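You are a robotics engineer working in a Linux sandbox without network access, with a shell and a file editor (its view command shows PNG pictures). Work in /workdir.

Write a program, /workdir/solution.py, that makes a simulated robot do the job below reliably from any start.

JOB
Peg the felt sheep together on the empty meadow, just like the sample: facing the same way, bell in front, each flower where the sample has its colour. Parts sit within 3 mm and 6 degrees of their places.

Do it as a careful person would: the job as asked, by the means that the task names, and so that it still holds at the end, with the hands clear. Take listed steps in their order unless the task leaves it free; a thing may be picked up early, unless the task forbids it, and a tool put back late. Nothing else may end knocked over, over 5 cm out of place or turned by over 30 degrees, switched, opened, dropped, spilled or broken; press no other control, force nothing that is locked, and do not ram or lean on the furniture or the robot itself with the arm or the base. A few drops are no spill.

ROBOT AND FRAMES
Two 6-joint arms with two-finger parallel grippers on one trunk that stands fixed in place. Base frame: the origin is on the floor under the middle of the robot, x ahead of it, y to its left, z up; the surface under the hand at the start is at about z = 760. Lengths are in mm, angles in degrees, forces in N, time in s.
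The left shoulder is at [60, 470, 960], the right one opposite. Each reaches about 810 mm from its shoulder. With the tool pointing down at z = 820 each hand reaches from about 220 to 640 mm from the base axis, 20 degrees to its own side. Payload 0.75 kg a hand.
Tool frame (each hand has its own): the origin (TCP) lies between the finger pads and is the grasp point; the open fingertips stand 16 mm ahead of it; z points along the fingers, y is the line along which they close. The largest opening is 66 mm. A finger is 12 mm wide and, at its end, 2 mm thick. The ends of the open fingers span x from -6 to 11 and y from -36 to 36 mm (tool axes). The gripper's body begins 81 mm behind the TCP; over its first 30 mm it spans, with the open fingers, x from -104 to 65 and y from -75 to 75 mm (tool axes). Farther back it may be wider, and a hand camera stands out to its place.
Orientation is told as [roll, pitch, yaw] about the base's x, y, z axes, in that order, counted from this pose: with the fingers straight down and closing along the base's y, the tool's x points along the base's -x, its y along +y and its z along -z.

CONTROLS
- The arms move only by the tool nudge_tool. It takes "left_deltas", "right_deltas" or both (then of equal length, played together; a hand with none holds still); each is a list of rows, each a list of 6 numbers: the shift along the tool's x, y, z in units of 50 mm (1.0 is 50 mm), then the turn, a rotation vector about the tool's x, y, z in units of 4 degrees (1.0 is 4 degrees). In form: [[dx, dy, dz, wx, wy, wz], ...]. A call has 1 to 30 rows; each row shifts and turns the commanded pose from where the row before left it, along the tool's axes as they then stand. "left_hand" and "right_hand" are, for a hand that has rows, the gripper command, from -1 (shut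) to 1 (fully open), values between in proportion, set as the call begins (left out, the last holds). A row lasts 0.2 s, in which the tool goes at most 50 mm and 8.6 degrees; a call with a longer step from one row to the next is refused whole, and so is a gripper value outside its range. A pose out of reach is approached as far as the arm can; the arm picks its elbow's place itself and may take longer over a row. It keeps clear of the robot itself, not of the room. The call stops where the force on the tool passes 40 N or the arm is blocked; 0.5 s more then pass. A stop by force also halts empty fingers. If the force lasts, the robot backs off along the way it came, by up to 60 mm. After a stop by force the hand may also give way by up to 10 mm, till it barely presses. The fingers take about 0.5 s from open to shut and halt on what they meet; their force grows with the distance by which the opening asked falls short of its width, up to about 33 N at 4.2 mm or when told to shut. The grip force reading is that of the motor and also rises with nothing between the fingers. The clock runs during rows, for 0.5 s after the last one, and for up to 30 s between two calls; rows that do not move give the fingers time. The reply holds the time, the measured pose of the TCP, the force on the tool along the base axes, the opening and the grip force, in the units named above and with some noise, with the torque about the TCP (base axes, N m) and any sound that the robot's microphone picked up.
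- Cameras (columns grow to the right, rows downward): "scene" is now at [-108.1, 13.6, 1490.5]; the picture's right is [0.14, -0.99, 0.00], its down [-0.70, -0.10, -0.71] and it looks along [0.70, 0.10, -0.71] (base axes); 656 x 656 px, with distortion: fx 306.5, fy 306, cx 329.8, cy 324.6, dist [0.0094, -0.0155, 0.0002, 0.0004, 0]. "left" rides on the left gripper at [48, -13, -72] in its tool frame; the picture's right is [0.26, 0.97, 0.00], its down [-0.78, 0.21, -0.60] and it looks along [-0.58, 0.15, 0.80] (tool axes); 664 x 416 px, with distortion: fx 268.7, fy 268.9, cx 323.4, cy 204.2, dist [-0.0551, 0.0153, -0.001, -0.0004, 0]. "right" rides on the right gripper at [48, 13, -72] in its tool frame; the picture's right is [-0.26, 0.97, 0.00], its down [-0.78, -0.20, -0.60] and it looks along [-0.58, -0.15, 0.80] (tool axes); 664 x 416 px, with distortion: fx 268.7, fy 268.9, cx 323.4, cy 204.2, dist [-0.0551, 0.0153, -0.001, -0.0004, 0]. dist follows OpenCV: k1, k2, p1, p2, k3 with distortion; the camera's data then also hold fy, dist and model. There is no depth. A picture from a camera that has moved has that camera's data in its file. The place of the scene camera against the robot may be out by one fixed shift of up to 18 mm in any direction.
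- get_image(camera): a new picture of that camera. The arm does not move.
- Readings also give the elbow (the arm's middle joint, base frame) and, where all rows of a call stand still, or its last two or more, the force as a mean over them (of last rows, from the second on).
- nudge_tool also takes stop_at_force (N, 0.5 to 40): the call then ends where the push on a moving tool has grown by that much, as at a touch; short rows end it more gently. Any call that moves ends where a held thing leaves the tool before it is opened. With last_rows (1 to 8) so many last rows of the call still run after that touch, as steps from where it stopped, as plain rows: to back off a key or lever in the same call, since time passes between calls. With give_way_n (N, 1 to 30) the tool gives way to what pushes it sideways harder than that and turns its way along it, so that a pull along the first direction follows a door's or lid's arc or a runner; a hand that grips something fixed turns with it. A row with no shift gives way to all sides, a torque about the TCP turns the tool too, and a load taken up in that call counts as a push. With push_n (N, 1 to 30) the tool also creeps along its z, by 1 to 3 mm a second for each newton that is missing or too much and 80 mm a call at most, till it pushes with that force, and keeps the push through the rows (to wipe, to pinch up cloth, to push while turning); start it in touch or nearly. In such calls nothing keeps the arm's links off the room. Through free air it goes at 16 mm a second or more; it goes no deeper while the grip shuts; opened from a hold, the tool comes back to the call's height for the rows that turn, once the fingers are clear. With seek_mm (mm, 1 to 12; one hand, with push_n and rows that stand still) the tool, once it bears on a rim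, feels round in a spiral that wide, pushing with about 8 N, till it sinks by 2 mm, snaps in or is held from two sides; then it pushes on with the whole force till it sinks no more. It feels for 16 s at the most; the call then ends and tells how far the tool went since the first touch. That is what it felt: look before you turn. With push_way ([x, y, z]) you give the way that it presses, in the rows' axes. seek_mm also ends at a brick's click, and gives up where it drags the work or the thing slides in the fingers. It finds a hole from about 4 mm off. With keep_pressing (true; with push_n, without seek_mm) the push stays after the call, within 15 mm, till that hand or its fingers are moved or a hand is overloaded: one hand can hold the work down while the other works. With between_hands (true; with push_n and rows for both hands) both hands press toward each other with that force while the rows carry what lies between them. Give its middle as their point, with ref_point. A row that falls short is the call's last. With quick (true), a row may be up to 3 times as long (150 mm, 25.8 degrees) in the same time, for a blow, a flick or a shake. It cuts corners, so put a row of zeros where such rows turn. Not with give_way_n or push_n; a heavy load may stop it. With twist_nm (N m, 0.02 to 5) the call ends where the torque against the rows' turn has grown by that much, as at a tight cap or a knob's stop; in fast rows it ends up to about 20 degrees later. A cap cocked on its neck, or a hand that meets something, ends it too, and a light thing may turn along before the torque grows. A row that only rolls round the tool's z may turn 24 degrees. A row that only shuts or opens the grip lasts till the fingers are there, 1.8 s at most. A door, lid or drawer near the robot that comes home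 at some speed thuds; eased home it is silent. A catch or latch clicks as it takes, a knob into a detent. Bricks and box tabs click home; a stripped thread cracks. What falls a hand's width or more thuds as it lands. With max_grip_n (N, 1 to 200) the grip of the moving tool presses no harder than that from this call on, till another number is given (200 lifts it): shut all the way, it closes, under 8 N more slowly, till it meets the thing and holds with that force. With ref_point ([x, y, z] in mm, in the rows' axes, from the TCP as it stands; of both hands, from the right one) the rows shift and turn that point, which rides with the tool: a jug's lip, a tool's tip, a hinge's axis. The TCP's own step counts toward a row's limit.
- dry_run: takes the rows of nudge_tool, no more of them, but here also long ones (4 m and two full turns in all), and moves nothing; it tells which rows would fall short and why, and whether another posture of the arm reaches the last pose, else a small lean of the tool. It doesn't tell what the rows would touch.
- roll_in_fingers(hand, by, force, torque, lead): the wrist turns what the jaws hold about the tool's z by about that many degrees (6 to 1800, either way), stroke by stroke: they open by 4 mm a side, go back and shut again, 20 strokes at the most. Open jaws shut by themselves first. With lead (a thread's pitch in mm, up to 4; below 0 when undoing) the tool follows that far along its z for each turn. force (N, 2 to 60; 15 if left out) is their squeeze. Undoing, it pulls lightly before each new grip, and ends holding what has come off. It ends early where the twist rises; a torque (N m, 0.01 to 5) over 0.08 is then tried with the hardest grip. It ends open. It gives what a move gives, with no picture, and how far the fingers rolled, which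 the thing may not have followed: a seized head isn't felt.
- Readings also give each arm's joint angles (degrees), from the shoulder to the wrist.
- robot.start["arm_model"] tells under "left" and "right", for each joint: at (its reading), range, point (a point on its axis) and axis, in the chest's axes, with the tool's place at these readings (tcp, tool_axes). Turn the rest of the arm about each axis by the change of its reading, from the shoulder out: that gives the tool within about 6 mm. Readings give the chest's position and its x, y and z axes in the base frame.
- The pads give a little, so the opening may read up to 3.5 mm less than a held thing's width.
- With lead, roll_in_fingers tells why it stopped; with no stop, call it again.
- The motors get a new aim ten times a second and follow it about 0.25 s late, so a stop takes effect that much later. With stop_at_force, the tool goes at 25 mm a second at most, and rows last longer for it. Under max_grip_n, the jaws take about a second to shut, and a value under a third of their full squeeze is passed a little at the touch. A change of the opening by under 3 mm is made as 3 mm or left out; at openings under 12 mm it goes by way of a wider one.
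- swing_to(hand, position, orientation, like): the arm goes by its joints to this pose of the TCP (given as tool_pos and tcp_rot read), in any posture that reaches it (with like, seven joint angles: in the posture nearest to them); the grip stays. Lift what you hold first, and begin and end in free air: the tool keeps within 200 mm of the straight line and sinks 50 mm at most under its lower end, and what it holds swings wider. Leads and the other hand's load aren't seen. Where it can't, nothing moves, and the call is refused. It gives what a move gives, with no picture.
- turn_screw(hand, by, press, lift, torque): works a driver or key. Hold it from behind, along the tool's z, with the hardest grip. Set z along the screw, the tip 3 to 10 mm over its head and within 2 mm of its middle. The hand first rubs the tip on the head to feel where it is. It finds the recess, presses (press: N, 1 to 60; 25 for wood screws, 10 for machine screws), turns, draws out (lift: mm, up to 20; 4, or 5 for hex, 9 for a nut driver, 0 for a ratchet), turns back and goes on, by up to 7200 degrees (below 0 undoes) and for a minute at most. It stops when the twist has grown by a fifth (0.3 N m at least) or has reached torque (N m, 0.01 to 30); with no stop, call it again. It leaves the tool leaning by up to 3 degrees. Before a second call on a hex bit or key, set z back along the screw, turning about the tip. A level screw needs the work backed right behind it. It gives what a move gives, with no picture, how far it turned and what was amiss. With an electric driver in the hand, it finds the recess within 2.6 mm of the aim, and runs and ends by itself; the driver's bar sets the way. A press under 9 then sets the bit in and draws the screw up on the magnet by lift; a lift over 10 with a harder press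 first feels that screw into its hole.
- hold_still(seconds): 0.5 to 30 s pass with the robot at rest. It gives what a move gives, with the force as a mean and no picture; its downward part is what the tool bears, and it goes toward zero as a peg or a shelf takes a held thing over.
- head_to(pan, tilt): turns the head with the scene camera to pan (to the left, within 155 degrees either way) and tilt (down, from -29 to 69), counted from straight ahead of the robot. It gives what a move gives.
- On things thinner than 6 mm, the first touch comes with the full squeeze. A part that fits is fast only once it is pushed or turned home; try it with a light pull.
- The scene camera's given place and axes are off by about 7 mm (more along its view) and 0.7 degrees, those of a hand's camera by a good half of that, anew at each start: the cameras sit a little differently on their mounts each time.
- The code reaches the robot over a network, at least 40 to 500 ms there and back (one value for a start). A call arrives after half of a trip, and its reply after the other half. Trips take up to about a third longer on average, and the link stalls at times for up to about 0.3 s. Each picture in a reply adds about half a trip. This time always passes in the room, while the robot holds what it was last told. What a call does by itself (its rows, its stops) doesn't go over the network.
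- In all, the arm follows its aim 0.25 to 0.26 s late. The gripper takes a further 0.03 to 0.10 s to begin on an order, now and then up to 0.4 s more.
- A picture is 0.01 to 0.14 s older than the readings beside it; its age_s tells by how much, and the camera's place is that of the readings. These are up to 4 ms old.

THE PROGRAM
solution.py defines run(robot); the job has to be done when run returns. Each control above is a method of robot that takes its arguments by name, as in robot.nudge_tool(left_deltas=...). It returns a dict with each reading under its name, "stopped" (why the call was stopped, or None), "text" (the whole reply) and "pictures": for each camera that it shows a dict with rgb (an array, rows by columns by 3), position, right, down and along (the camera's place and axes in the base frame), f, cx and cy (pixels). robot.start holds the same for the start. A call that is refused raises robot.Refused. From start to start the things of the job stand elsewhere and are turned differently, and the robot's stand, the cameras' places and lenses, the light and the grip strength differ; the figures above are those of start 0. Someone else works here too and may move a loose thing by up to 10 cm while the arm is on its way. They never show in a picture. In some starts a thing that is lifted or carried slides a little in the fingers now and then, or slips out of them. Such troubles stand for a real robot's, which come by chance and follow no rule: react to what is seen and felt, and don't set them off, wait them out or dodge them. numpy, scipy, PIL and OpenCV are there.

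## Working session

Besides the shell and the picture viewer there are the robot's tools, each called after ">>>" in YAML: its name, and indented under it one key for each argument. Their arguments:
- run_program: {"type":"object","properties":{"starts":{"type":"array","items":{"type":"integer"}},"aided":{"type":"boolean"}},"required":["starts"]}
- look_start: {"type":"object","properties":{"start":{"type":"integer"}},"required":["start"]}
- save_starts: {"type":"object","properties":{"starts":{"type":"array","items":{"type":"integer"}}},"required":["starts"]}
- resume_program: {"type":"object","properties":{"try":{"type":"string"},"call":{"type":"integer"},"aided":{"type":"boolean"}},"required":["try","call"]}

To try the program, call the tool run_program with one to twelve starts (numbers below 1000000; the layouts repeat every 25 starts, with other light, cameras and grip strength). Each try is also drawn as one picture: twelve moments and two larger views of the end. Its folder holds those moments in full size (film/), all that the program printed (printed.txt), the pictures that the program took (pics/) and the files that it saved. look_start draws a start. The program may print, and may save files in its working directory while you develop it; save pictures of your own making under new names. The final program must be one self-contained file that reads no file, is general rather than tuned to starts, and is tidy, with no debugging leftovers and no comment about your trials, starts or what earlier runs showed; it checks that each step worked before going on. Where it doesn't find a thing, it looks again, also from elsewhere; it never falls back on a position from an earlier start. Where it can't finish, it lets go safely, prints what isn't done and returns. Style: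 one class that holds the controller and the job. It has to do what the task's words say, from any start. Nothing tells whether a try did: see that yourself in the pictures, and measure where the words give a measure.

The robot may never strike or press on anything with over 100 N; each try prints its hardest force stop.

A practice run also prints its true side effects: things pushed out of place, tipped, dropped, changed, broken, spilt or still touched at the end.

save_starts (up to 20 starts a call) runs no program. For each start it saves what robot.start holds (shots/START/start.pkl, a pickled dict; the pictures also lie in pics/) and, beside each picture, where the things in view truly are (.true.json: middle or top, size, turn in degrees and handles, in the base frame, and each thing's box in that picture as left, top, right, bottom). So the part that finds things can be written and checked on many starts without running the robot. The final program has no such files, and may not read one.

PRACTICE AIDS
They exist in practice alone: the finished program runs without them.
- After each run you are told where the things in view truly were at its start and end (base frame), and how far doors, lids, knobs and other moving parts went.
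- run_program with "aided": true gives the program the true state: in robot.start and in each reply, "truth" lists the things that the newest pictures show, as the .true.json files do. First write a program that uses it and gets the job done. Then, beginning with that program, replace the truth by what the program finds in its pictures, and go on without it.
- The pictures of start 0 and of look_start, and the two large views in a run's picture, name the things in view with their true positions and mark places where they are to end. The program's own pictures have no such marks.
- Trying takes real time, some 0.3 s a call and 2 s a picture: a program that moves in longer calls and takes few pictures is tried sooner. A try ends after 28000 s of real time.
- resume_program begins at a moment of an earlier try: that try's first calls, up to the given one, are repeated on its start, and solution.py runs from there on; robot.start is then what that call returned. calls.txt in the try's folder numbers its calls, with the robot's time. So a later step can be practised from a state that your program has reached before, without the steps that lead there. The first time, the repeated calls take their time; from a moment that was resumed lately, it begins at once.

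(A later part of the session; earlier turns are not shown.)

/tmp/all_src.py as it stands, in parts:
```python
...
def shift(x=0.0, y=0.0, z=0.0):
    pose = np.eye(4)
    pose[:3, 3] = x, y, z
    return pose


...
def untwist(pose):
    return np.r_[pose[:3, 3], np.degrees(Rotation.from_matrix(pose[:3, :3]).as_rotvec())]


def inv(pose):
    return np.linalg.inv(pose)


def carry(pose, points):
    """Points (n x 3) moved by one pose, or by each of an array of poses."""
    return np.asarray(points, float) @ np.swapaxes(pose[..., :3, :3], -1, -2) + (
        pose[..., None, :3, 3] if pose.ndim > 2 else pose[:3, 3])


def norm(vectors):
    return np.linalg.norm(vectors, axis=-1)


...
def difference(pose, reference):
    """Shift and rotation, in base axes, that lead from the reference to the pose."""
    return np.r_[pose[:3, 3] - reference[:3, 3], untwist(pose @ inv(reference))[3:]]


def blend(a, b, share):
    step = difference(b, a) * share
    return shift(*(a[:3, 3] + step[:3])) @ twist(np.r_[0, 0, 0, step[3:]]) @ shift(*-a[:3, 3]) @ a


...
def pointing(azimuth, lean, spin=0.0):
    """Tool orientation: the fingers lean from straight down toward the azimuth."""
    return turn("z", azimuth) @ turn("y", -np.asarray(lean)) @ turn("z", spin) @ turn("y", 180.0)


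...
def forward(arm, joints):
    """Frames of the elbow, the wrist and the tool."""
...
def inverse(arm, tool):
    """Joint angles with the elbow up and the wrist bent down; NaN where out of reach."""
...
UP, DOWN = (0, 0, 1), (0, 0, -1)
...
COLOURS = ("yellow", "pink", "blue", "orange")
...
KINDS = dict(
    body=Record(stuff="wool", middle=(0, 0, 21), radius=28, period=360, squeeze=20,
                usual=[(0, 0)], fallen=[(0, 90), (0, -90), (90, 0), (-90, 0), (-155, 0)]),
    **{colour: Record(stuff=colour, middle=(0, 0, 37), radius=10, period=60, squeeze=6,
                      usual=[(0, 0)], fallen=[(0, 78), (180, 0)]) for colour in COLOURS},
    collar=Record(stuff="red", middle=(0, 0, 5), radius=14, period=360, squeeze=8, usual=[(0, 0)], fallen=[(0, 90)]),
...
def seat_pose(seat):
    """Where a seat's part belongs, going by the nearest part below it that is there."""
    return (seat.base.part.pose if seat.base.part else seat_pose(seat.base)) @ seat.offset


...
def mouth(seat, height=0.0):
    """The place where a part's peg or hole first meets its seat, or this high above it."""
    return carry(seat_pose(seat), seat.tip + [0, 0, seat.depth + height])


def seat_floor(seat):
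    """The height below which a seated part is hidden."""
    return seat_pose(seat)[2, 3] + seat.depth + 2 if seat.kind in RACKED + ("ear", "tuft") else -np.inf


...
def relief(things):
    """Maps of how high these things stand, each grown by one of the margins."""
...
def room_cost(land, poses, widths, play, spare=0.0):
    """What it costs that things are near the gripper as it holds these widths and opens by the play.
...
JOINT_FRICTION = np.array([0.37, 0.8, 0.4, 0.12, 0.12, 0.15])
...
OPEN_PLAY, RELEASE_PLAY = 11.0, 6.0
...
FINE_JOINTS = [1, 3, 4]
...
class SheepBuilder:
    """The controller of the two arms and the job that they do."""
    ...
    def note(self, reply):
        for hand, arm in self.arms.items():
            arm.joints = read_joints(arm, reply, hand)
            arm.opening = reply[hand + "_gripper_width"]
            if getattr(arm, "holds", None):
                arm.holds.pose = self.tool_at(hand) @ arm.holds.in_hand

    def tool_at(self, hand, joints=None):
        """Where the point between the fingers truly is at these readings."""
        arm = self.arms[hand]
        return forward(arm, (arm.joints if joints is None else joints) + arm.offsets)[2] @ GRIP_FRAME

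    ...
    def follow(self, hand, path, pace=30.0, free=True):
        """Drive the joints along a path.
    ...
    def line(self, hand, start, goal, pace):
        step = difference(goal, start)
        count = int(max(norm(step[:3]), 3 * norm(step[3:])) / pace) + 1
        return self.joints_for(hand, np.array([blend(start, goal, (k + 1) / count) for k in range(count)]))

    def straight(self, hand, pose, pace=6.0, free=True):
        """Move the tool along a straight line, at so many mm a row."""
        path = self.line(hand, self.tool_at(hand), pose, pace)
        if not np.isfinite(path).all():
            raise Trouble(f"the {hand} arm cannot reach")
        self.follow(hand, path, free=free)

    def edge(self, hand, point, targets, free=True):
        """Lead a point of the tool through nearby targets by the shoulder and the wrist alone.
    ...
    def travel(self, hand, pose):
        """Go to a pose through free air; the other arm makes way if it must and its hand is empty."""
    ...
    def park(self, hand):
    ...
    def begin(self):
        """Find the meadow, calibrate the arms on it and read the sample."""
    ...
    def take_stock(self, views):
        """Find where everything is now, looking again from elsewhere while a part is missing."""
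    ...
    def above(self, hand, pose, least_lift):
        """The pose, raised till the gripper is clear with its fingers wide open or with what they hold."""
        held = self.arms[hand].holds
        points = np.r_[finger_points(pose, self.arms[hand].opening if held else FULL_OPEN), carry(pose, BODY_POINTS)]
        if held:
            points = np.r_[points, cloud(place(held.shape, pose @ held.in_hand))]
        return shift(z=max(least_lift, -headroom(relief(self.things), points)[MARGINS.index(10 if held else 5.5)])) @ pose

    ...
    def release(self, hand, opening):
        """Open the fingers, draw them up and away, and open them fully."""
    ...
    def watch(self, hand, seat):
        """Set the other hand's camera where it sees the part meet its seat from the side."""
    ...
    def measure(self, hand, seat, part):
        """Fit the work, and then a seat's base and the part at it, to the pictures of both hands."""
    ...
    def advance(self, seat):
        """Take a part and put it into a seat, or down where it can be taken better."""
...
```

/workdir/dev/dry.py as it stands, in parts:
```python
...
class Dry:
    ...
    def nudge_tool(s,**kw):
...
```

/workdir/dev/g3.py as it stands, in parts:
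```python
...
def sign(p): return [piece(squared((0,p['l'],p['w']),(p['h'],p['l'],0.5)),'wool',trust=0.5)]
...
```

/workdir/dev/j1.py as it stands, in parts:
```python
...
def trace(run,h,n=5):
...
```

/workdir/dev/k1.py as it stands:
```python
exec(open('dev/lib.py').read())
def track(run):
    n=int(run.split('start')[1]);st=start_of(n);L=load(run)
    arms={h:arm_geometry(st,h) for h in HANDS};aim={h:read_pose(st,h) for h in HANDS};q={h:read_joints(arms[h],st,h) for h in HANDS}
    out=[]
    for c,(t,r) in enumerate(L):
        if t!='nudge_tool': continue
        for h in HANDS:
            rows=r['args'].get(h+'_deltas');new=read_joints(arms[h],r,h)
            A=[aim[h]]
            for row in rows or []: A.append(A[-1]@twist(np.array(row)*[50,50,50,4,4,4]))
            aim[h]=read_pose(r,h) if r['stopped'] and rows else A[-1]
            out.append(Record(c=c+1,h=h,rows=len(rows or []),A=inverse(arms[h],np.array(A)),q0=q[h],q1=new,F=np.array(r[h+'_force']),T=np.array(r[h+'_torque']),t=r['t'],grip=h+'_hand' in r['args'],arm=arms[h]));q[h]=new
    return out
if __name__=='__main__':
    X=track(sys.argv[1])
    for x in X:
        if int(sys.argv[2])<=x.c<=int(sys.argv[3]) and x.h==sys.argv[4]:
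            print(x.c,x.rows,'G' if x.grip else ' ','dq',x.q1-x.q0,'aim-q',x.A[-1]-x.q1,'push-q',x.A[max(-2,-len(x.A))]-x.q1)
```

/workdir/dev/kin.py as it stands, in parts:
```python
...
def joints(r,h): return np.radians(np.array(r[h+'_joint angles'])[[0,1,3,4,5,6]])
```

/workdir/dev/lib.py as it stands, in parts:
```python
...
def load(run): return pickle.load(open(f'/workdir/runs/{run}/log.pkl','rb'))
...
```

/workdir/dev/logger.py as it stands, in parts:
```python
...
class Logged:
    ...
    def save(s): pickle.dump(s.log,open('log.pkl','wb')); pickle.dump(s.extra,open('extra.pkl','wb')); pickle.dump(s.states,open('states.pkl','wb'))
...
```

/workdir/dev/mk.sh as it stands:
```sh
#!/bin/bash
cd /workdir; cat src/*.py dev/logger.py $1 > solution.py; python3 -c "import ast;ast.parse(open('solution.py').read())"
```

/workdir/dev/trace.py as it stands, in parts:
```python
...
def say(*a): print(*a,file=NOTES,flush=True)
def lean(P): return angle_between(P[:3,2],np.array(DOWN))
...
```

```bash
cd /workdir; cat > dev/e9.py <<'E'

def run(robot):
    R=Logged(robot); b=SheepBuilder(R); h='right'; a=b.arms[h]
    def step(dq,n=1,pad=0,**kw):
        goal=forward(a,inverse(a,a.aim)+dq)[2]
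        P=[blend(a.aim,goal,k/n) for k in range(n+1)]
        rows=[(untwist(inv(p)@q)/[50,50,50,4,4,4]).tolist() for p,q in zip(P,P[1:])]+[[0.]*6]*pad
        r=R.nudge_tool(right_deltas=rows,**kw); b.note(r); a.aim=goal
        R.extra.append((R.tag,inverse(a,a.aim),a.joints.copy(),r['t'],r['right_force']))
    def still():
        r=R.hold_still(seconds=0.6); b.note(r); R.extra.append((R.tag,inverse(a,a.aim),a.joints.copy(),r['t'],r['right_force']))
    I=np.eye(6)
    try:
        b.park('left'); b.travel(h,shift(500,-60,960)@pointing(43,30))
        for j,big in((4,1.),(1,2.5)):
            R.tag=f'zero{j}'; step(I[j]*big,4)
            for k in range(4): still()
            for k in range(10): step(I[j]*0)
            R.tag=f'back{j}'; step(-I[j]*big,4)
            for k in range(10): step(I[j]*0)
        for j,s in((4,.04),(3,.04),(2,.1),(0,.08)):
            R.tag=f'stair{j}'
            for k in range(20): step(I[j]*s)
            for k in range(28): step(-I[j]*s)
            step(I[j]*s*8,2)
        for j,s in((4,.6),(1,2.2)):
            for n in(1,4):
                R.tag=f'cycle{j}_{n}'
                for k in range(6): step(I[j]*s,n);step(-I[j]*s,n)
    finally: R.save()
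E
bash dev/mk.sh dev/e9.py
```

```text
(no output)
```

>>> run_program:
  starts: [5,2]
  aided: true

```text
start 5: the program ran to its end; ended at 257 s after 298 calls; force stops 0; side effects: none; picture: runs/016_start5/film.png
truly, at the start (base frame, mm): green meadow base middle [412.0, -42.0, 770.0], turned -92.0 degrees; black sheep leg middle [267.0, 3.0, 792.0], turned -92.0 degrees; black sheep leg middle [307.0, 2.0, 792.0], turned -92.0 degrees; black sheep leg middle [266.0, -35.0, 792.0], turned -92.0 degrees; black sheep leg middle [305.0, -36.0, 792.0], turned -92.0 degrees; yellow felt flower middle [262.0, -157.0, 785.0], turned -92.0 degrees; pink felt flower middle [263.0, -115.0, 785.0], turned -92.0 degrees; blue felt flower middle [302.0, -158.0, 785.0], turned -92.0 degrees; orange felt flower middle [303.0, -116.0, 785.0], turned -92.0 degrees; woolly sheep body middle [494.0, -195.0, 796.0], turned -86.0 degrees; red bell collar middle [387.0, -197.0, 764.0], turned 32.0 degrees; black sheep head middle [284.0, -226.0, 777.0], turned 142.0 degrees; black sheep ear middle [444.0, 101.0, 764.0], turned -64.0 degrees; black sheep ear middle [322.0, 159.0, 764.0], turned 24.0 degrees; cream wool tuft middle [410.0, 144.0, 774.0], turned 94.0 degrees; cream wool tuft middle [287.0, 89.0, 774.0], turned -75.0 degrees
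truly, at the end (base frame, mm): green meadow base middle [412.0, -42.0, 770.0], turned -92.0 degrees; black sheep leg middle [267.0, 3.0, 792.0], turned -92.0 degrees; black sheep leg middle [307.0, 2.0, 792.0], turned -92.0 degrees; black sheep leg middle [266.0, -35.0, 792.0], turned -92.0 degrees; black sheep leg middle [305.0, -36.0, 792.0], turned -92.0 degrees; yellow felt flower middle [262.0, -157.0, 785.0], turned -92.0 degrees; pink felt flower middle [263.0, -115.0, 785.0], turned -92.0 degrees; blue felt flower middle [302.0, -158.0, 785.0], turned -92.0 degrees; orange felt flower middle [303.0, -116.0, 785.0], turned -92.0 degrees; woolly sheep body middle [494.0, -195.0, 796.0], turned -86.0 degrees; red bell collar middle [387.0, -197.0, 764.0], turned 32.0 degrees; black sheep head middle [284.0, -226.0, 777.0], turned 142.0 degrees; black sheep ear middle [444.0, 101.0, 764.0], turned -64.0 degrees; black sheep ear middle [322.0, 159.0, 764.0], turned 24.0 degrees; cream wool tuft middle [410.0, 144.0, 774.0], turned 94.0 degrees; cream wool tuft middle [287.0, 89.0, 774.0], turned -75.0 degrees

start 2: the program ran to its end; ended at 318 s after 298 calls; force stops 0; side effects: none; picture: runs/016_start2/film.png
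truly, at the start (base frame, mm): green meadow base middle [577.0, -51.0, 770.0], turned -140.0 degrees; black sheep leg middle [460.0, 104.0, 792.0], turned -135.0 degrees; black sheep leg middle [489.0, 76.0, 792.0], turned -135.0 degrees; black sheep leg middle [433.0, 77.0, 792.0], turned -135.0 degrees; black sheep leg middle [462.0, 49.0, 792.0], turned -135.0 degrees; yellow felt flower middle [347.0, -9.0, 785.0], turned -135.0 degrees; pink felt flower middle [377.0, 21.0, 785.0], turned -135.0 degrees; blue felt flower middle [375.0, -37.0, 785.0], turned -135.0 degrees; orange felt flower middle [405.0, -8.0, 785.0], turned -135.0 degrees; woolly sheep body middle [542.0, -238.0, 796.0], turned -6.0 degrees; red bell collar middle [468.0, -143.0, 764.0], turned -104.0 degrees; black sheep head middle [416.0, -102.0, 777.0], turned -131.0 degrees; black sheep ear middle [355.0, -94.0, 764.0], turned 136.0 degrees; black sheep ear middle [298.0, -39.0, 764.0], turned 4.0 degrees; cream wool tuft middle [402.0, 112.0, 774.0], turned -159.0 degrees; cream wool tuft middle [557.0, 69.0, 774.0], turned 34.0 degrees
truly, at the end (base frame, mm): green meadow base middle [577.0, -51.0, 770.0], turned -140.0 degrees; black sheep leg middle [460.0, 104.0, 792.0], turned -135.0 degrees; black sheep leg middle [489.0, 76.0, 792.0], turned -135.0 degrees; black sheep leg middle [433.0, 77.0, 792.0], turned -135.0 degrees; black sheep leg middle [462.0, 49.0, 792.0], turned -135.0 degrees; yellow felt flower middle [347.0, -9.0, 785.0], turned -135.0 degrees; pink felt flower middle [377.0, 21.0, 785.0], turned -135.0 degrees; blue felt flower middle [375.0, -37.0, 785.0], turned -135.0 degrees; orange felt flower middle [405.0, -8.0, 785.0], turned -135.0 degrees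; woolly sheep body middle [542.0, -238.0, 796.0], turned -6.0 degrees; red bell collar middle [468.0, -143.0, 764.0], turned -104.0 degrees; black sheep head middle [416.0, -102.0, 777.0], turned -131.0 degrees; black sheep ear middle [355.0, -94.0, 764.0], turned 136.0 degrees; black sheep ear middle [298.0, -39.0, 764.0], turned 4.0 degrees; cream wool tuft middle [402.0, 112.0, 774.0], turned -159.0 degrees; cream wool tuft middle [557.0, 69.0, 774.0], turned 34.0 degrees
```

```bash
cd /workdir; cat > /tmp/s4.py <<'E'
import pickle,numpy as np,cv2
from PIL import Image
W,H=400,230;tiles=[]
for run in ('016_start5','016_start2'):
    E=pickle.load(open(f'/workdir/runs/{run}/extra.pkl','rb'))
    tags=list(dict.fromkeys(e[0] for e in E))
    for tag in tags:
        X=[e for e in E if e[0]==tag];j=int([c for c in tag if c.isdigit()][0])
        A=np.array([e[1] for e in X]);Q=np.array([e[2] for e in X])
        im=np.full((H,W,3),255,np.uint8);lo=min(A[:,j].min(),Q[:,j].min())-.1;hi=max(A[:,j].max(),Q[:,j].max())+.1
        for g in np.arange(np.ceil(lo*10),hi*10): cv2.line(im,(0,int(H-(g/10-lo)/(hi-lo)*H)),(W,int(H-(g/10-lo)/(hi-lo)*H)),(225,225,225) if g%5 else (170,170,170))
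        def pl(v,c): cv2.polylines(im,[np.c_[np.linspace(5,W-5,len(v)),H-(v-lo)/(hi-lo)*H].astype(np.int32)],False,c,1,cv2.LINE_AA)
        for k,c in zip(range(6),[(255,200,0),(0,200,0),(0,200,200),(200,0,200),(150,100,50),(120,120,120)]):
            if k!=j: pl(Q[:,k]-Q[0,k]+(lo+hi)/2,c)
        pl(A[:,j],(0,0,255));pl(Q[:,j],(255,0,0));cv2.putText(im,run[-1]+' '+tag,(3,14),0,.5,(0,0,0));cv2.rectangle(im,(0,0),(W-1,H-1),(0,0,0));tiles.append(im)
Image.fromarray(np.vstack([np.hstack(tiles[i:i+4]) for i in range(0,24,4)])).save('/workdir/v_a.png')
E
python3 /tmp/s4.py
```

```text
(no output)
```

View /workdir/v_a.png

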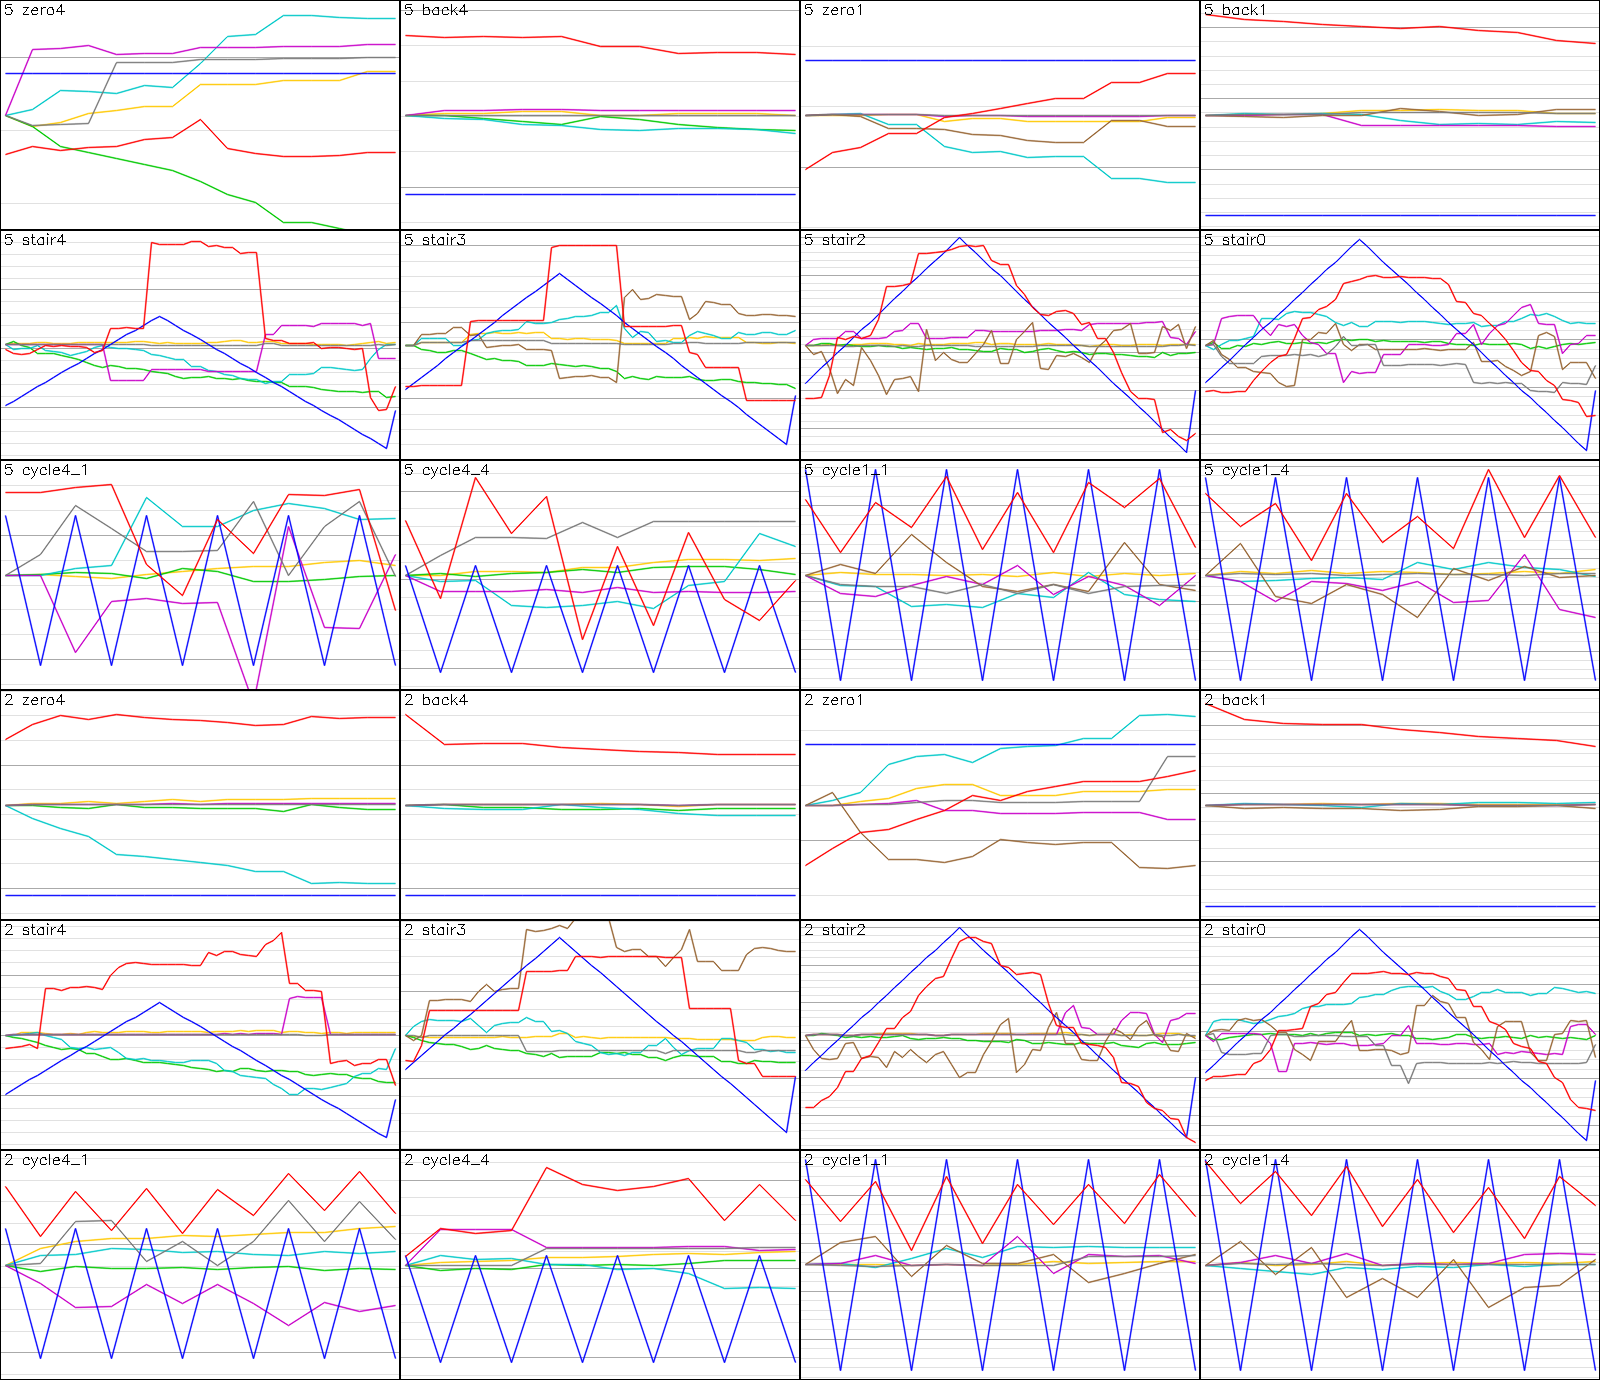

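```bash
cd /workdir; cat > /tmp/s5.py <<'E'
import sys;sys.argv=['x'];__name__='m'
exec(open('dev/k1.py').read())
def jac(arm,q):
    here,*m=forward(arm,q+np.r_[np.zeros((1,6)),0.01*np.eye(6)])[2]
    J=np.array([difference(p,here)/0.01 for p in m]).T   # per degree
    J[:3]*=57.3/1000; return J
for run in ('016_start5','016_start2','015_start5','015_start0'):
    X=[x for x in track(run) if x.h=='right' and x.rows]
    D=[];T=[]
    for a,b in zip(X,X[1:]):
        if np.abs(b.q1-a.q1).max()<3 and not b.grip:
            D.append((b.A[-1]-b.q1)-(a.A[-1]-a.q1));T.append(jac(b.arm,b.q1).T@np.r_[b.F-a.F,b.T-a.T])
    D,T=np.array(D),np.array(T)
    print(run,len(D),'Nm/deg',-(D*T).sum(0)/(D*D).sum(0),'corr',np.array([np.corrcoef(D[:,k],T[:,k])[0,1] for k in range(6)]))
K=np.array([1.4,1.4,1.4,.17,.17,.17])
E
OMP_NUM_THREADS=1 python3 /tmp/s5.py
```

```text
016_start5 288 Nm/deg [-0.29  0.38  0.49  0.05  0.6  -0.04] corr [ 0.03 -0.35 -0.07 -0.05 -0.34  0.07]
016_start2 288 Nm/deg [ 0.24  0.54  2.03  0.06  0.84 -0.07] corr [-0.03 -0.47 -0.27 -0.05 -0.49  0.1 ]
015_start5 83 Nm/deg [ 0.35  0.16  0.32  0.05 -0.02  0.  ] corr [-0.2  -0.13 -0.26 -0.12  0.04 -0.09]
015_start0 175 Nm/deg [ 0.35 -0.21  0.37  0.2   1.09  0.04] corr [-0.13  0.1  -0.14 -0.25 -0.51 -0.22]
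```

```bash
cd /workdir; python3 - <<'E'
s=open('dev/trace.py').read()
open('dev/e10.py','w').write(s+'''
def drive(b,hand,aims,**kw):
    arm=b.arms[hand];rows=[];aim=arm.aim
    for pose in forward(arm,aims)[2]:
        rows.append((untwist(inv(aim)@pose)/[50,50,50,4,4,4]).tolist());aim=pose
    for first in range(0,len(rows),30):
        reply=b.robot.nudge_tool(**{hand+'_deltas':rows[first:first+30]},**kw);b.note(reply)
    arm.aim=aim
    return reply
def solve(b,hand,point,targets):
    joints,path=b.arms[hand].joints,[]
    for target in targets:
        for _ in range(2):
            here,*moved=carry(b.tool_at(hand,joints+np.r_[np.zeros((1,6)),0.01*np.eye(6)[FINE_JOINTS]]),[point])[:,0]
            joints=joints+np.linalg.solve((moved-here).T/0.01,target-here)@np.eye(6)[FINE_JOINTS]
        path.append(joints)
    return np.array(path)
SheepBuilder.edge=lambda b,hand,point,targets,free=True:b.follow(hand,solve(b,hand,point,targets),free=free)
def insert(b,hand,seat,symmetry):
    arm=b.arms[hand];part=arm.holds;R=b.robot
    tool=lambda height:shift(z=height)@seat_pose(seat)@symmetry@inv(part.in_hand)
    off=lambda:carry(part.pose,seat.tip)-mouth(seat)
    point=lambda:carry(part.in_hand,seat.tip)
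    F=lambda:R.last[hand+'_force']
    def lead(heights,free=False): b.edge(hand,point(),[mouth(seat,h) for h in heights],free)
    def hover(n):
        for k in range(n):
            lead([2],True)
            if norm(off()[:2])<0.7 and off()[2]>0.5: break
    def press(offsets):
        path=solve(b,hand,point(),mouth(seat)+np.array(offsets))
        way=np.sign(np.diff(np.vstack([arm.joints,path]),axis=0).round(3));way[:,1]=1
        drive(b,hand,np.vstack([path+arm.sag+way*JOINT_FRICTION,path[-1]+arm.sag]))
    def spiral(r,turns,per,z):
        a=np.arange(turns*per+1)/per*2*np.pi;rr=r*np.sqrt(np.linspace(0.1,1,len(a)))
        return np.c_[rr*np.cos(a),rr*np.sin(a),np.full(len(a),z)]
    down=[(0,0,1),(0,0,-1),(0,0,-2.5)]
    def peck4(): hover(3);lead([1,-1,-4])
    def peck7(): hover(1);lead([1,-1,-4,-7])
    def circle(): hover(1);press(np.r_[down,spiral(2.5,3,5,-4),[(0,0,-4)]*2])
    def wide(): hover(1);press(np.r_[down,spiral(4.5,4,5,-6),[(0,0,-6)]*2])
    def builtin(**kw):
        hover(1);way=(b.tool_at(hand)[:3,:3].T@DOWN).tolist();q0=arm.joints
        r=R.nudge_tool(**{hand+'_deltas':[[0.]*6]*3},push_way=way,**kw);b.note(r)
        say('     ',[l for l in r['text'].split(chr(10)) if not l.startswith(('left_','right_','chest','head','t:')) and 'allow' not in l],r['stopped'])
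        arm.aim=forward(arm,arm.joints+arm.sag)[2]
    def seek(): builtin(push_n=3,seek_mm=3)
    b.travel(hand,b.above(hand,tool(seat.depth),25));b.straight(hand,tool(seat.depth+9));b.watch(hand,seat);b.measure(hand,seat,part)
    for name,f in [(f.__name__,f) for f in (peck4,circle,peck7,wide)*3+(seek,)*2*(part.kind=='leg' or b.alt)]:
        if name=='seek' and getattr(b,'sought',0): pass
        b.straight(hand,shift(z=max(0,3-off()[2]))@b.tool_at(hand),3,free=False)
        b.straight(hand,tool(seat.depth+4),3);b.measure(hand,seat,part)
        if not np.isfinite(room_cost(relief(b.things),tool(0),part.width,RELEASE_PLAY,10)[0]): break
        t0=R.last['t'];h0=part.in_hand;s0=seat_pose(seat);log=[]
        for k in range(5 if name!='seek' else 1):
            f();log.append((off().round(1).tolist(),F()[2]))
            if off()[2]<-2.2: break
        b.measure(hand,seat,part)
        say('RESULT',part.kind,name,k+1,'in' if off()[2]<-1.5 else 'out',f"t {R.last['t']-t0:.0f} lean {lean(b.tool_at(hand)):.0f} w {arm.opening} turn {untwist(inv(h0)@part.in_hand)[4]:.1f} base {norm((seat_pose(seat)-s0)[:2,3]):.1f}",log)
    R.save()
    if part.kind=='leg': raise Quit
    for k in range(5):
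        if off()[2]<-2.2: break
        circle()
    lead(np.linspace(off()[2],-seat.depth,5)[1:]);b.release(hand,part.width+RELEASE_PLAY);b.loose.remove(part);seat.part=part;part.pose=seat_pose(seat);part.floor=seat_floor(seat)
    raise Next
class Next(Exception): pass
SheepBuilder.insert=insert
LIKELY=0.25
def work(b):
    b.take_stock(b.begin());b.alt=False
    hard=int(b.robot.start['left_tool_pos'][0]*10)%2
    for c in COLOURS: KINDS[c].squeeze=15 if hard else 6
    say('squeeze',KINDS['pink'].squeeze)
    for seat in (b.seats[5],b.seats[0]):
        try: b.advance(seat)
        except Next: pass
SheepBuilder.work=work
''')
E
bash dev/mk.sh dev/e10.py; python3 - <<'E'
import pickle
print([(n,int(pickle.load(open(f'/workdir/shots/{n}/start.pkl','rb'))['left_tool_pos'][0]*10)%2) for n in range(13)])
E
```

```text
[(0, 1), (1, 0), (2, 0), (3, 0), (4, 1), (5, 0), (6, 0), (7, 0), (8, 0), (9, 0), (10, 0), (11, 1), (12, 1)]
```

>>> run_program:
  starts: [0,4,11,2,5,6]
  aided: true

```text
start 0: the program ran to its end; ended at 578 s after 333 calls; force stops 0; side effects: sheep leg3 is still touched; picture: runs/017_start0/film.png
truly, at the start (base frame, mm): green meadow base middle [534.0, -56.0, 770.0], turned 136.0 degrees; black sheep leg middle [460.0, 104.0, 792.0], turned -135.0 degrees; black sheep leg middle [489.0, 76.0, 792.0], turned -135.0 degrees; black sheep leg middle [433.0, 77.0, 792.0], turned -135.0 degrees; black sheep leg middle [462.0, 49.0, 792.0], turned -135.0 degrees; yellow felt flower middle [347.0, -9.0, 785.0], turned -135.0 degrees; pink felt flower middle [377.0, 21.0, 785.0], turned -135.0 degrees; blue felt flower middle [375.0, -37.0, 785.0], turned -135.0 degrees; orange felt flower middle [405.0, -8.0,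 785.0], turned -135.0 degrees; woolly sheep body middle [606.0, 47.0, 796.0], turned 158.0 degrees; red bell collar middle [313.0, -58.0, 764.0], turned 144.0 degrees; black sheep head middle [416.0, -115.0, 777.0], turned 145.0 degrees; black sheep ear middle [525.0, 167.0, 764.0], turned -151.0 degrees; black sheep ear middle [590.0, 193.0, 764.0], turned -115.0 degrees; cream wool tuft middle [563.0, 128.0, 774.0], turned 61.0 degrees; cream wool tuft middle [498.0, -168.0, 774.0], turned -28.0 degrees
truly, at the end (base frame, mm): green meadow base middle [541.0, -72.0, 770.0], turned 134.0 degrees; black sheep leg middle [462.0, 105.0, 792.0], turned -135.0 degrees; black sheep leg middle [490.0, 77.0, 792.0], turned -135.0 degrees; black sheep leg middle [435.0, 79.0, 792.0], turned -135.0 degrees; black sheep leg middle [546.0, -81.0, 794.0], turned 179.0 degrees; yellow felt flower middle [348.0, -8.0, 785.0], turned -135.0 degrees; pink felt flower middle [583.0, -65.0, 787.0], turned -146.0 degrees; blue felt flower middle [377.0, -36.0, 785.0], turned -135.0 degrees; orange felt flower middle [406.0, -6.0, 785.0], turned -135.0 degrees; woolly sheep body middle [606.0, 47.0, 796.0], turned 158.0 degrees; red bell collar middle [313.0, -58.0, 764.0], turned 144.0 degrees; black sheep head middle [416.0, -115.0, 777.0], turned 145.0 degrees; black sheep ear middle [525.0, 167.0, 764.0], turned -151.0 degrees; black sheep ear middle [590.0, 193.0, 764.0], turned -115.0 degrees; cream wool tuft middle [563.0, 128.0, 774.0], turned 61.0 degrees; cream wool tuft middle [498.0, -168.0, 774.0], turned -28.0 degrees

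start 4: the program ran to its end; ended at 395 s after 211 calls; force stops 0; side effects: none; picture: runs/017_start4/film.png
truly, at the start (base frame, mm): green meadow base middle [553.0, -30.0, 770.0], turned -131.0 degrees; black sheep leg middle [460.0, 104.0, 792.0], turned -135.0 degrees; black sheep leg middle [489.0, 76.0, 792.0], turned -135.0 degrees; black sheep leg middle [433.0, 77.0, 792.0], turned -135.0 degrees; black sheep leg middle [462.0, 49.0, 792.0], turned -135.0 degrees; yellow felt flower middle [347.0, -9.0, 785.0], turned -135.0 degrees; pink felt flower middle [377.0, 21.0, 785.0], turned -135.0 degrees; blue felt flower middle [375.0, -37.0, 785.0], turned -135.0 degrees; orange felt flower middle [405.0, -8.0, 785.0], turned -135.0 degrees; woolly sheep body middle [516.0, -191.0, 796.0], turned -137.0 degrees; red bell collar middle [444.0, -137.0, 764.0], turned 119.0 degrees; black sheep head middle [355.0, -109.0, 777.0], turned -159.0 degrees; black sheep ear middle [519.0, 190.0, 764.0], turned -86.0 degrees; black sheep ear middle [601.0, 86.0, 764.0], turned 17.0 degrees; cream wool tuft middle [530.0, 82.0, 774.0], turned -80.0 degrees; cream wool tuft middle [593.0, 178.0, 774.0], turned 88.0 degrees
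truly, at the end (base frame, mm): green meadow base middle [536.0, -15.0, 770.0], turned -122.0 degrees; black sheep leg middle [464.0, 109.0, 792.0], turned -136.0 degrees; black sheep leg middle [492.0, 80.0, 792.0], turned -136.0 degrees; black sheep leg middle [437.0, 83.0, 792.0], turned -136.0 degrees; black sheep leg middle [464.0, 53.0, 792.0], turned -136.0 degrees; yellow felt flower middle [348.0, -2.0, 786.0], turned -135.0 degrees; pink felt flower middle [409.0, 56.0, 785.0], turned 144.0 degrees; blue felt flower middle [377.0, -29.0, 786.0], turned -135.0 degrees; orange felt flower middle [407.0, 0.0, 786.0], turned -136.0 degrees; woolly sheep body middle [516.0, -191.0, 796.0], turned -137.0 degrees; red bell collar middle [444.0, -137.0, 764.0], turned 119.0 degrees; black sheep head middle [355.0, -109.0, 777.0], turned -159.0 degrees; black sheep ear middle [519.0, 190.0, 764.0], turned -86.0 degrees; black sheep ear middle [601.0, 86.0, 764.0], turned 17.0 degrees; cream wool tuft middle [548.0, 70.0, 773.0], turned -146.0 degrees; cream wool tuft middle [593.0, 178.0, 774.0], turned 88.0 degrees

start 11: the program ran to its end; ended at 638 s after 344 calls; force stops 0; side effects: sheep leg0 is still touched; picture: runs/017_start11/film.png
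truly, at the start (base frame, mm): green meadow base middle [607.0, 26.0, 770.0], turned -47.0 degrees; black sheep leg middle [438.0, 104.0, 792.0], turned -139.0 degrees; black sheep leg middle [464.0, 74.0, 792.0], turned -139.0 degrees; black sheep leg middle [409.0, 79.0, 792.0], turned -139.0 degrees; black sheep leg middle [436.0, 49.0, 792.0], turned -139.0 degrees; yellow felt flower middle [317.0, -1.0, 785.0], turned -139.0 degrees; pink felt flower middle [349.0, 26.0, 785.0], turned -139.0 degrees; blue felt flower middle [344.0, -32.0, 785.0], turned -139.0 degrees; orange felt flower middle [375.0, -4.0, 785.0], turned -139.0 degrees; woolly sheep body middle [522.0, -212.0, 796.0], turned -100.0 degrees; red bell collar middle [470.0, -38.0, 764.0], turned 141.0 degrees; black sheep head middle [358.0, -123.0, 777.0], turned 134.0 degrees; black sheep ear middle [600.0, -90.0, 764.0], turned -116.0 degrees; black sheep ear middle [679.0, 168.0, 764.0], turned -99.0 degrees; cream wool tuft middle [588.0, -155.0, 774.0], turned -127.0 degrees; cream wool tuft middle [438.0, -158.0, 774.0], turned 179.0 degrees
truly, at the end (base frame, mm): green meadow base middle [589.0, 42.0, 770.0], turned -41.0 degrees; black sheep leg middle [583.0, 51.0, 794.0], turned 162.0 degrees; black sheep leg middle [464.0, 75.0, 792.0], turned -139.0 degrees; black sheep leg middle [409.0, 80.0, 792.0], turned -139.0 degrees; black sheep leg middle [435.0, 50.0, 792.0], turned -139.0 degrees; yellow felt flower middle [317.0, -1.0, 785.0], turned -139.0 degrees; pink felt flower middle [547.0, 31.0, 787.0], turned -102.0 degrees; blue felt flower middle [343.0, -31.0, 785.0], turned -139.0 degrees; orange felt flower middle [375.0, -3.0, 785.0], turned -139.0 degrees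; woolly sheep body middle [522.0, -212.0, 796.0], turned -100.0 degrees; red bell collar middle [470.0, -38.0, 764.0], turned 141.0 degrees; black sheep head middle [358.0, -123.0, 777.0], turned 134.0 degrees; black sheep ear middle [600.0, -90.0, 764.0], turned -116.0 degrees; black sheep ear middle [679.0, 168.0, 764.0], turned -99.0 degrees; cream wool tuft middle [588.0, -155.0, 774.0], turned -127.0 degrees; cream wool tuft middle [438.0, -158.0, 774.0], turned 179.0 degrees

start 2: the program ran to its end; ended at 687 s after 357 calls; force stops 0; side effects: sheep leg3 is still touched; picture: runs/017_start2/film.png
truly, at the start (base frame, mm): green meadow base middle [577.0, -51.0, 770.0], turned -140.0 degrees; black sheep leg middle [460.0, 104.0, 792.0], turned -135.0 degrees; black sheep leg middle [489.0, 76.0, 792.0], turned -135.0 degrees; black sheep leg middle [433.0, 77.0, 792.0], turned -135.0 degrees; black sheep leg middle [462.0, 49.0, 792.0], turned -135.0 degrees; yellow felt flower middle [347.0, -9.0, 785.0], turned -135.0 degrees; pink felt flower middle [377.0, 21.0, 785.0], turned -135.0 degrees; blue felt flower middle [375.0, -37.0, 785.0], turned -135.0 degrees; orange felt flower middle [405.0, -8.0, 785.0], turned -135.0 degrees; woolly sheep body middle [542.0, -238.0, 796.0], turned -6.0 degrees; red bell collar middle [468.0, -143.0, 764.0], turned -104.0 degrees; black sheep head middle [416.0, -102.0, 777.0], turned -131.0 degrees; black sheep ear middle [355.0, -94.0, 764.0], turned 136.0 degrees; black sheep ear middle [298.0, -39.0, 764.0], turned 4.0 degrees; cream wool tuft middle [402.0, 112.0, 774.0], turned -159.0 degrees; cream wool tuft middle [557.0, 69.0, 774.0], turned 34.0 degrees
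truly, at the end (base frame, mm): green meadow base middle [562.0, -72.0, 770.0], turned -125.0 degrees; black sheep leg middle [460.0, 103.0, 792.0], turned -135.0 degrees; black sheep leg middle [488.0, 74.0, 792.0], turned -135.0 degrees; black sheep leg middle [433.0, 76.0, 792.0], turned -135.0 degrees; black sheep leg middle [571.0, -68.0, 798.0], turned -154.0 degrees; yellow felt flower middle [346.0, -10.0, 785.0], turned -135.0 degrees; pink felt flower middle [548.0, -32.0, 787.0], turned 169.0 degrees; blue felt flower middle [375.0, -38.0, 785.0], turned -135.0 degrees; orange felt flower middle [404.0, -9.0, 785.0], turned -135.0 degrees; woolly sheep body middle [542.0, -238.0, 796.0], turned -6.0 degrees; red bell collar middle [468.0, -143.0, 764.0], turned -104.0 degrees; black sheep head middle [416.0, -102.0, 777.0], turned -131.0 degrees; black sheep ear middle [355.0, -94.0, 764.0], turned 136.0 degrees; black sheep ear middle [298.0, -39.0, 764.0], turned 4.0 degrees; cream wool tuft middle [402.0, 112.0, 774.0], turned -159.0 degrees; cream wool tuft middle [557.0, 69.0, 774.0], turned 34.0 degrees

start 5: the program ran to its end; ended at 575 s after 326 calls; force stops 0; side effects: sheep leg1 is still touched; sheep leg1 does not stay where it was left; picture: runs/017_start5/film.png
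truly, at the start (base frame, mm): green meadow base middle [412.0, -42.0, 770.0], turned -92.0 degrees; black sheep leg middle [267.0, 3.0, 792.0], turned -92.0 degrees; black sheep leg middle [307.0, 2.0, 792.0], turned -92.0 degrees; black sheep leg middle [266.0, -35.0, 792.0], turned -92.0 degrees; black sheep leg middle [305.0, -36.0, 792.0], turned -92.0 degrees; yellow felt flower middle [262.0, -157.0, 785.0], turned -92.0 degrees; pink felt flower middle [263.0, -115.0, 785.0], turned -92.0 degrees; blue felt flower middle [302.0, -158.0, 785.0], turned -92.0 degrees; orange felt flower middle [303.0, -116.0, 785.0], turned -92.0 degrees; woolly sheep body middle [494.0, -195.0, 796.0], turned -86.0 degrees; red bell collar middle [387.0, -197.0, 764.0], turned 32.0 degrees; black sheep head middle [284.0, -226.0, 777.0], turned 142.0 degrees; black sheep ear middle [444.0, 101.0, 764.0], turned -64.0 degrees; black sheep ear middle [322.0, 159.0, 764.0], turned 24.0 degrees; cream wool tuft middle [410.0, 144.0, 774.0], turned 94.0 degrees; cream wool tuft middle [287.0, 89.0, 774.0], turned -75.0 degrees
truly, at the end (base frame, mm): green meadow base middle [415.0, -33.0, 770.0], turned -85.0 degrees; black sheep leg middle [266.0, 3.0, 792.0], turned -92.0 degrees; black sheep leg middle [417.0, -21.0, 808.0], turned -26.0 degrees; black sheep leg middle [265.0, -35.0, 792.0], turned -92.0 degrees; black sheep leg middle [305.0, -36.0, 792.0], turned -92.0 degrees; yellow felt flower middle [261.0, -157.0, 785.0], turned -92.0 degrees; pink felt flower middle [378.0, -12.0, 787.0], turned 33.0 degrees; blue felt flower middle [301.0, -158.0, 785.0], turned -92.0 degrees; orange felt flower middle [303.0, -116.0, 785.0], turned -92.0 degrees; woolly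 sheep body middle [494.0, -195.0, 796.0], turned -86.0 degrees; red bell collar middle [387.0, -197.0, 764.0], turned 32.0 degrees; black sheep head middle [284.0, -226.0, 777.0], turned 142.0 degrees; black sheep ear middle [444.0, 101.0, 764.0], turned -64.0 degrees; black sheep ear middle [322.0, 159.0, 764.0], turned 24.0 degrees; cream wool tuft middle [287.0, 89.0, 774.0], turned -75.0 degrees; sample sign middle [541.0, -53.0, 778.0], turned -88.0 degrees

start 6: the program ran to its end; ended at 617 s after 327 calls; force stops 0; side effects: sheep leg2 is still touched; picture: runs/017_start6/film.png
truly, at the start (base frame, mm): green meadow base middle [586.0, -19.0, 770.0], turned -142.0 degrees; black sheep leg middle [460.0, 104.0, 792.0], turned -135.0 degrees; black sheep leg middle [489.0, 76.0, 792.0], turned -135.0 degrees; black sheep leg middle [433.0, 77.0, 792.0], turned -135.0 degrees; black sheep leg middle [462.0, 49.0, 792.0], turned -135.0 degrees; yellow felt flower middle [347.0, -9.0, 785.0], turned -135.0 degrees; pink felt flower middle [377.0, 21.0, 785.0], turned -135.0 degrees; blue felt flower middle [375.0, -37.0, 785.0], turned -135.0 degrees; orange felt flower middle [405.0, -8.0, 785.0], turned -135.0 degrees; woolly sheep body middle [528.0, -202.0, 796.0], turned -144.0 degrees; red bell collar middle [500.0, -106.0, 764.0], turned 19.0 degrees; black sheep head middle [359.0, -112.0, 777.0], turned -81.0 degrees; black sheep ear middle [429.0, 138.0, 764.0], turned -77.0 degrees; black sheep ear middle [631.0, 117.0, 764.0], turned -127.0 degrees; cream wool tuft middle [666.0, 56.0, 774.0], turned -171.0 degrees; cream wool tuft middle [632.0, 184.0, 774.0], turned 158.0 degrees
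truly, at the end (base frame, mm): green meadow base middle [583.0, -28.0, 770.0], turned -139.0 degrees; black sheep leg middle [461.0, 103.0, 792.0], turned -135.0 degrees; black sheep leg middle [489.0, 75.0, 792.0], turned -135.0 degrees; black sheep leg middle [594.0, -23.0, 794.0], turned -156.0 degrees; black sheep leg middle [462.0, 48.0, 792.0], turned -135.0 degrees; yellow felt flower middle [348.0, -10.0, 785.0], turned -135.0 degrees; pink felt flower middle [512.0, 58.0, 775.0], turned 92.0 degrees; blue felt flower middle [376.0, -38.0, 785.0], turned -135.0 degrees; orange felt flower middle [406.0, -9.0, 785.0], turned -135.0 degrees; woolly sheep body middle [528.0, -202.0, 796.0], turned -144.0 degrees; red bell collar middle [500.0, -106.0, 764.0], turned 19.0 degrees; black sheep head middle [359.0, -112.0, 777.0], turned -81.0 degrees; black sheep ear middle [429.0, 138.0, 764.0], turned -77.0 degrees; black sheep ear middle [631.0, 117.0, 764.0], turned -127.0 degrees; cream wool tuft middle [666.0, 56.0, 774.0], turned -171.0 degrees; cream wool tuft middle [632.0, 184.0, 774.0], turned 158.0 degrees
```

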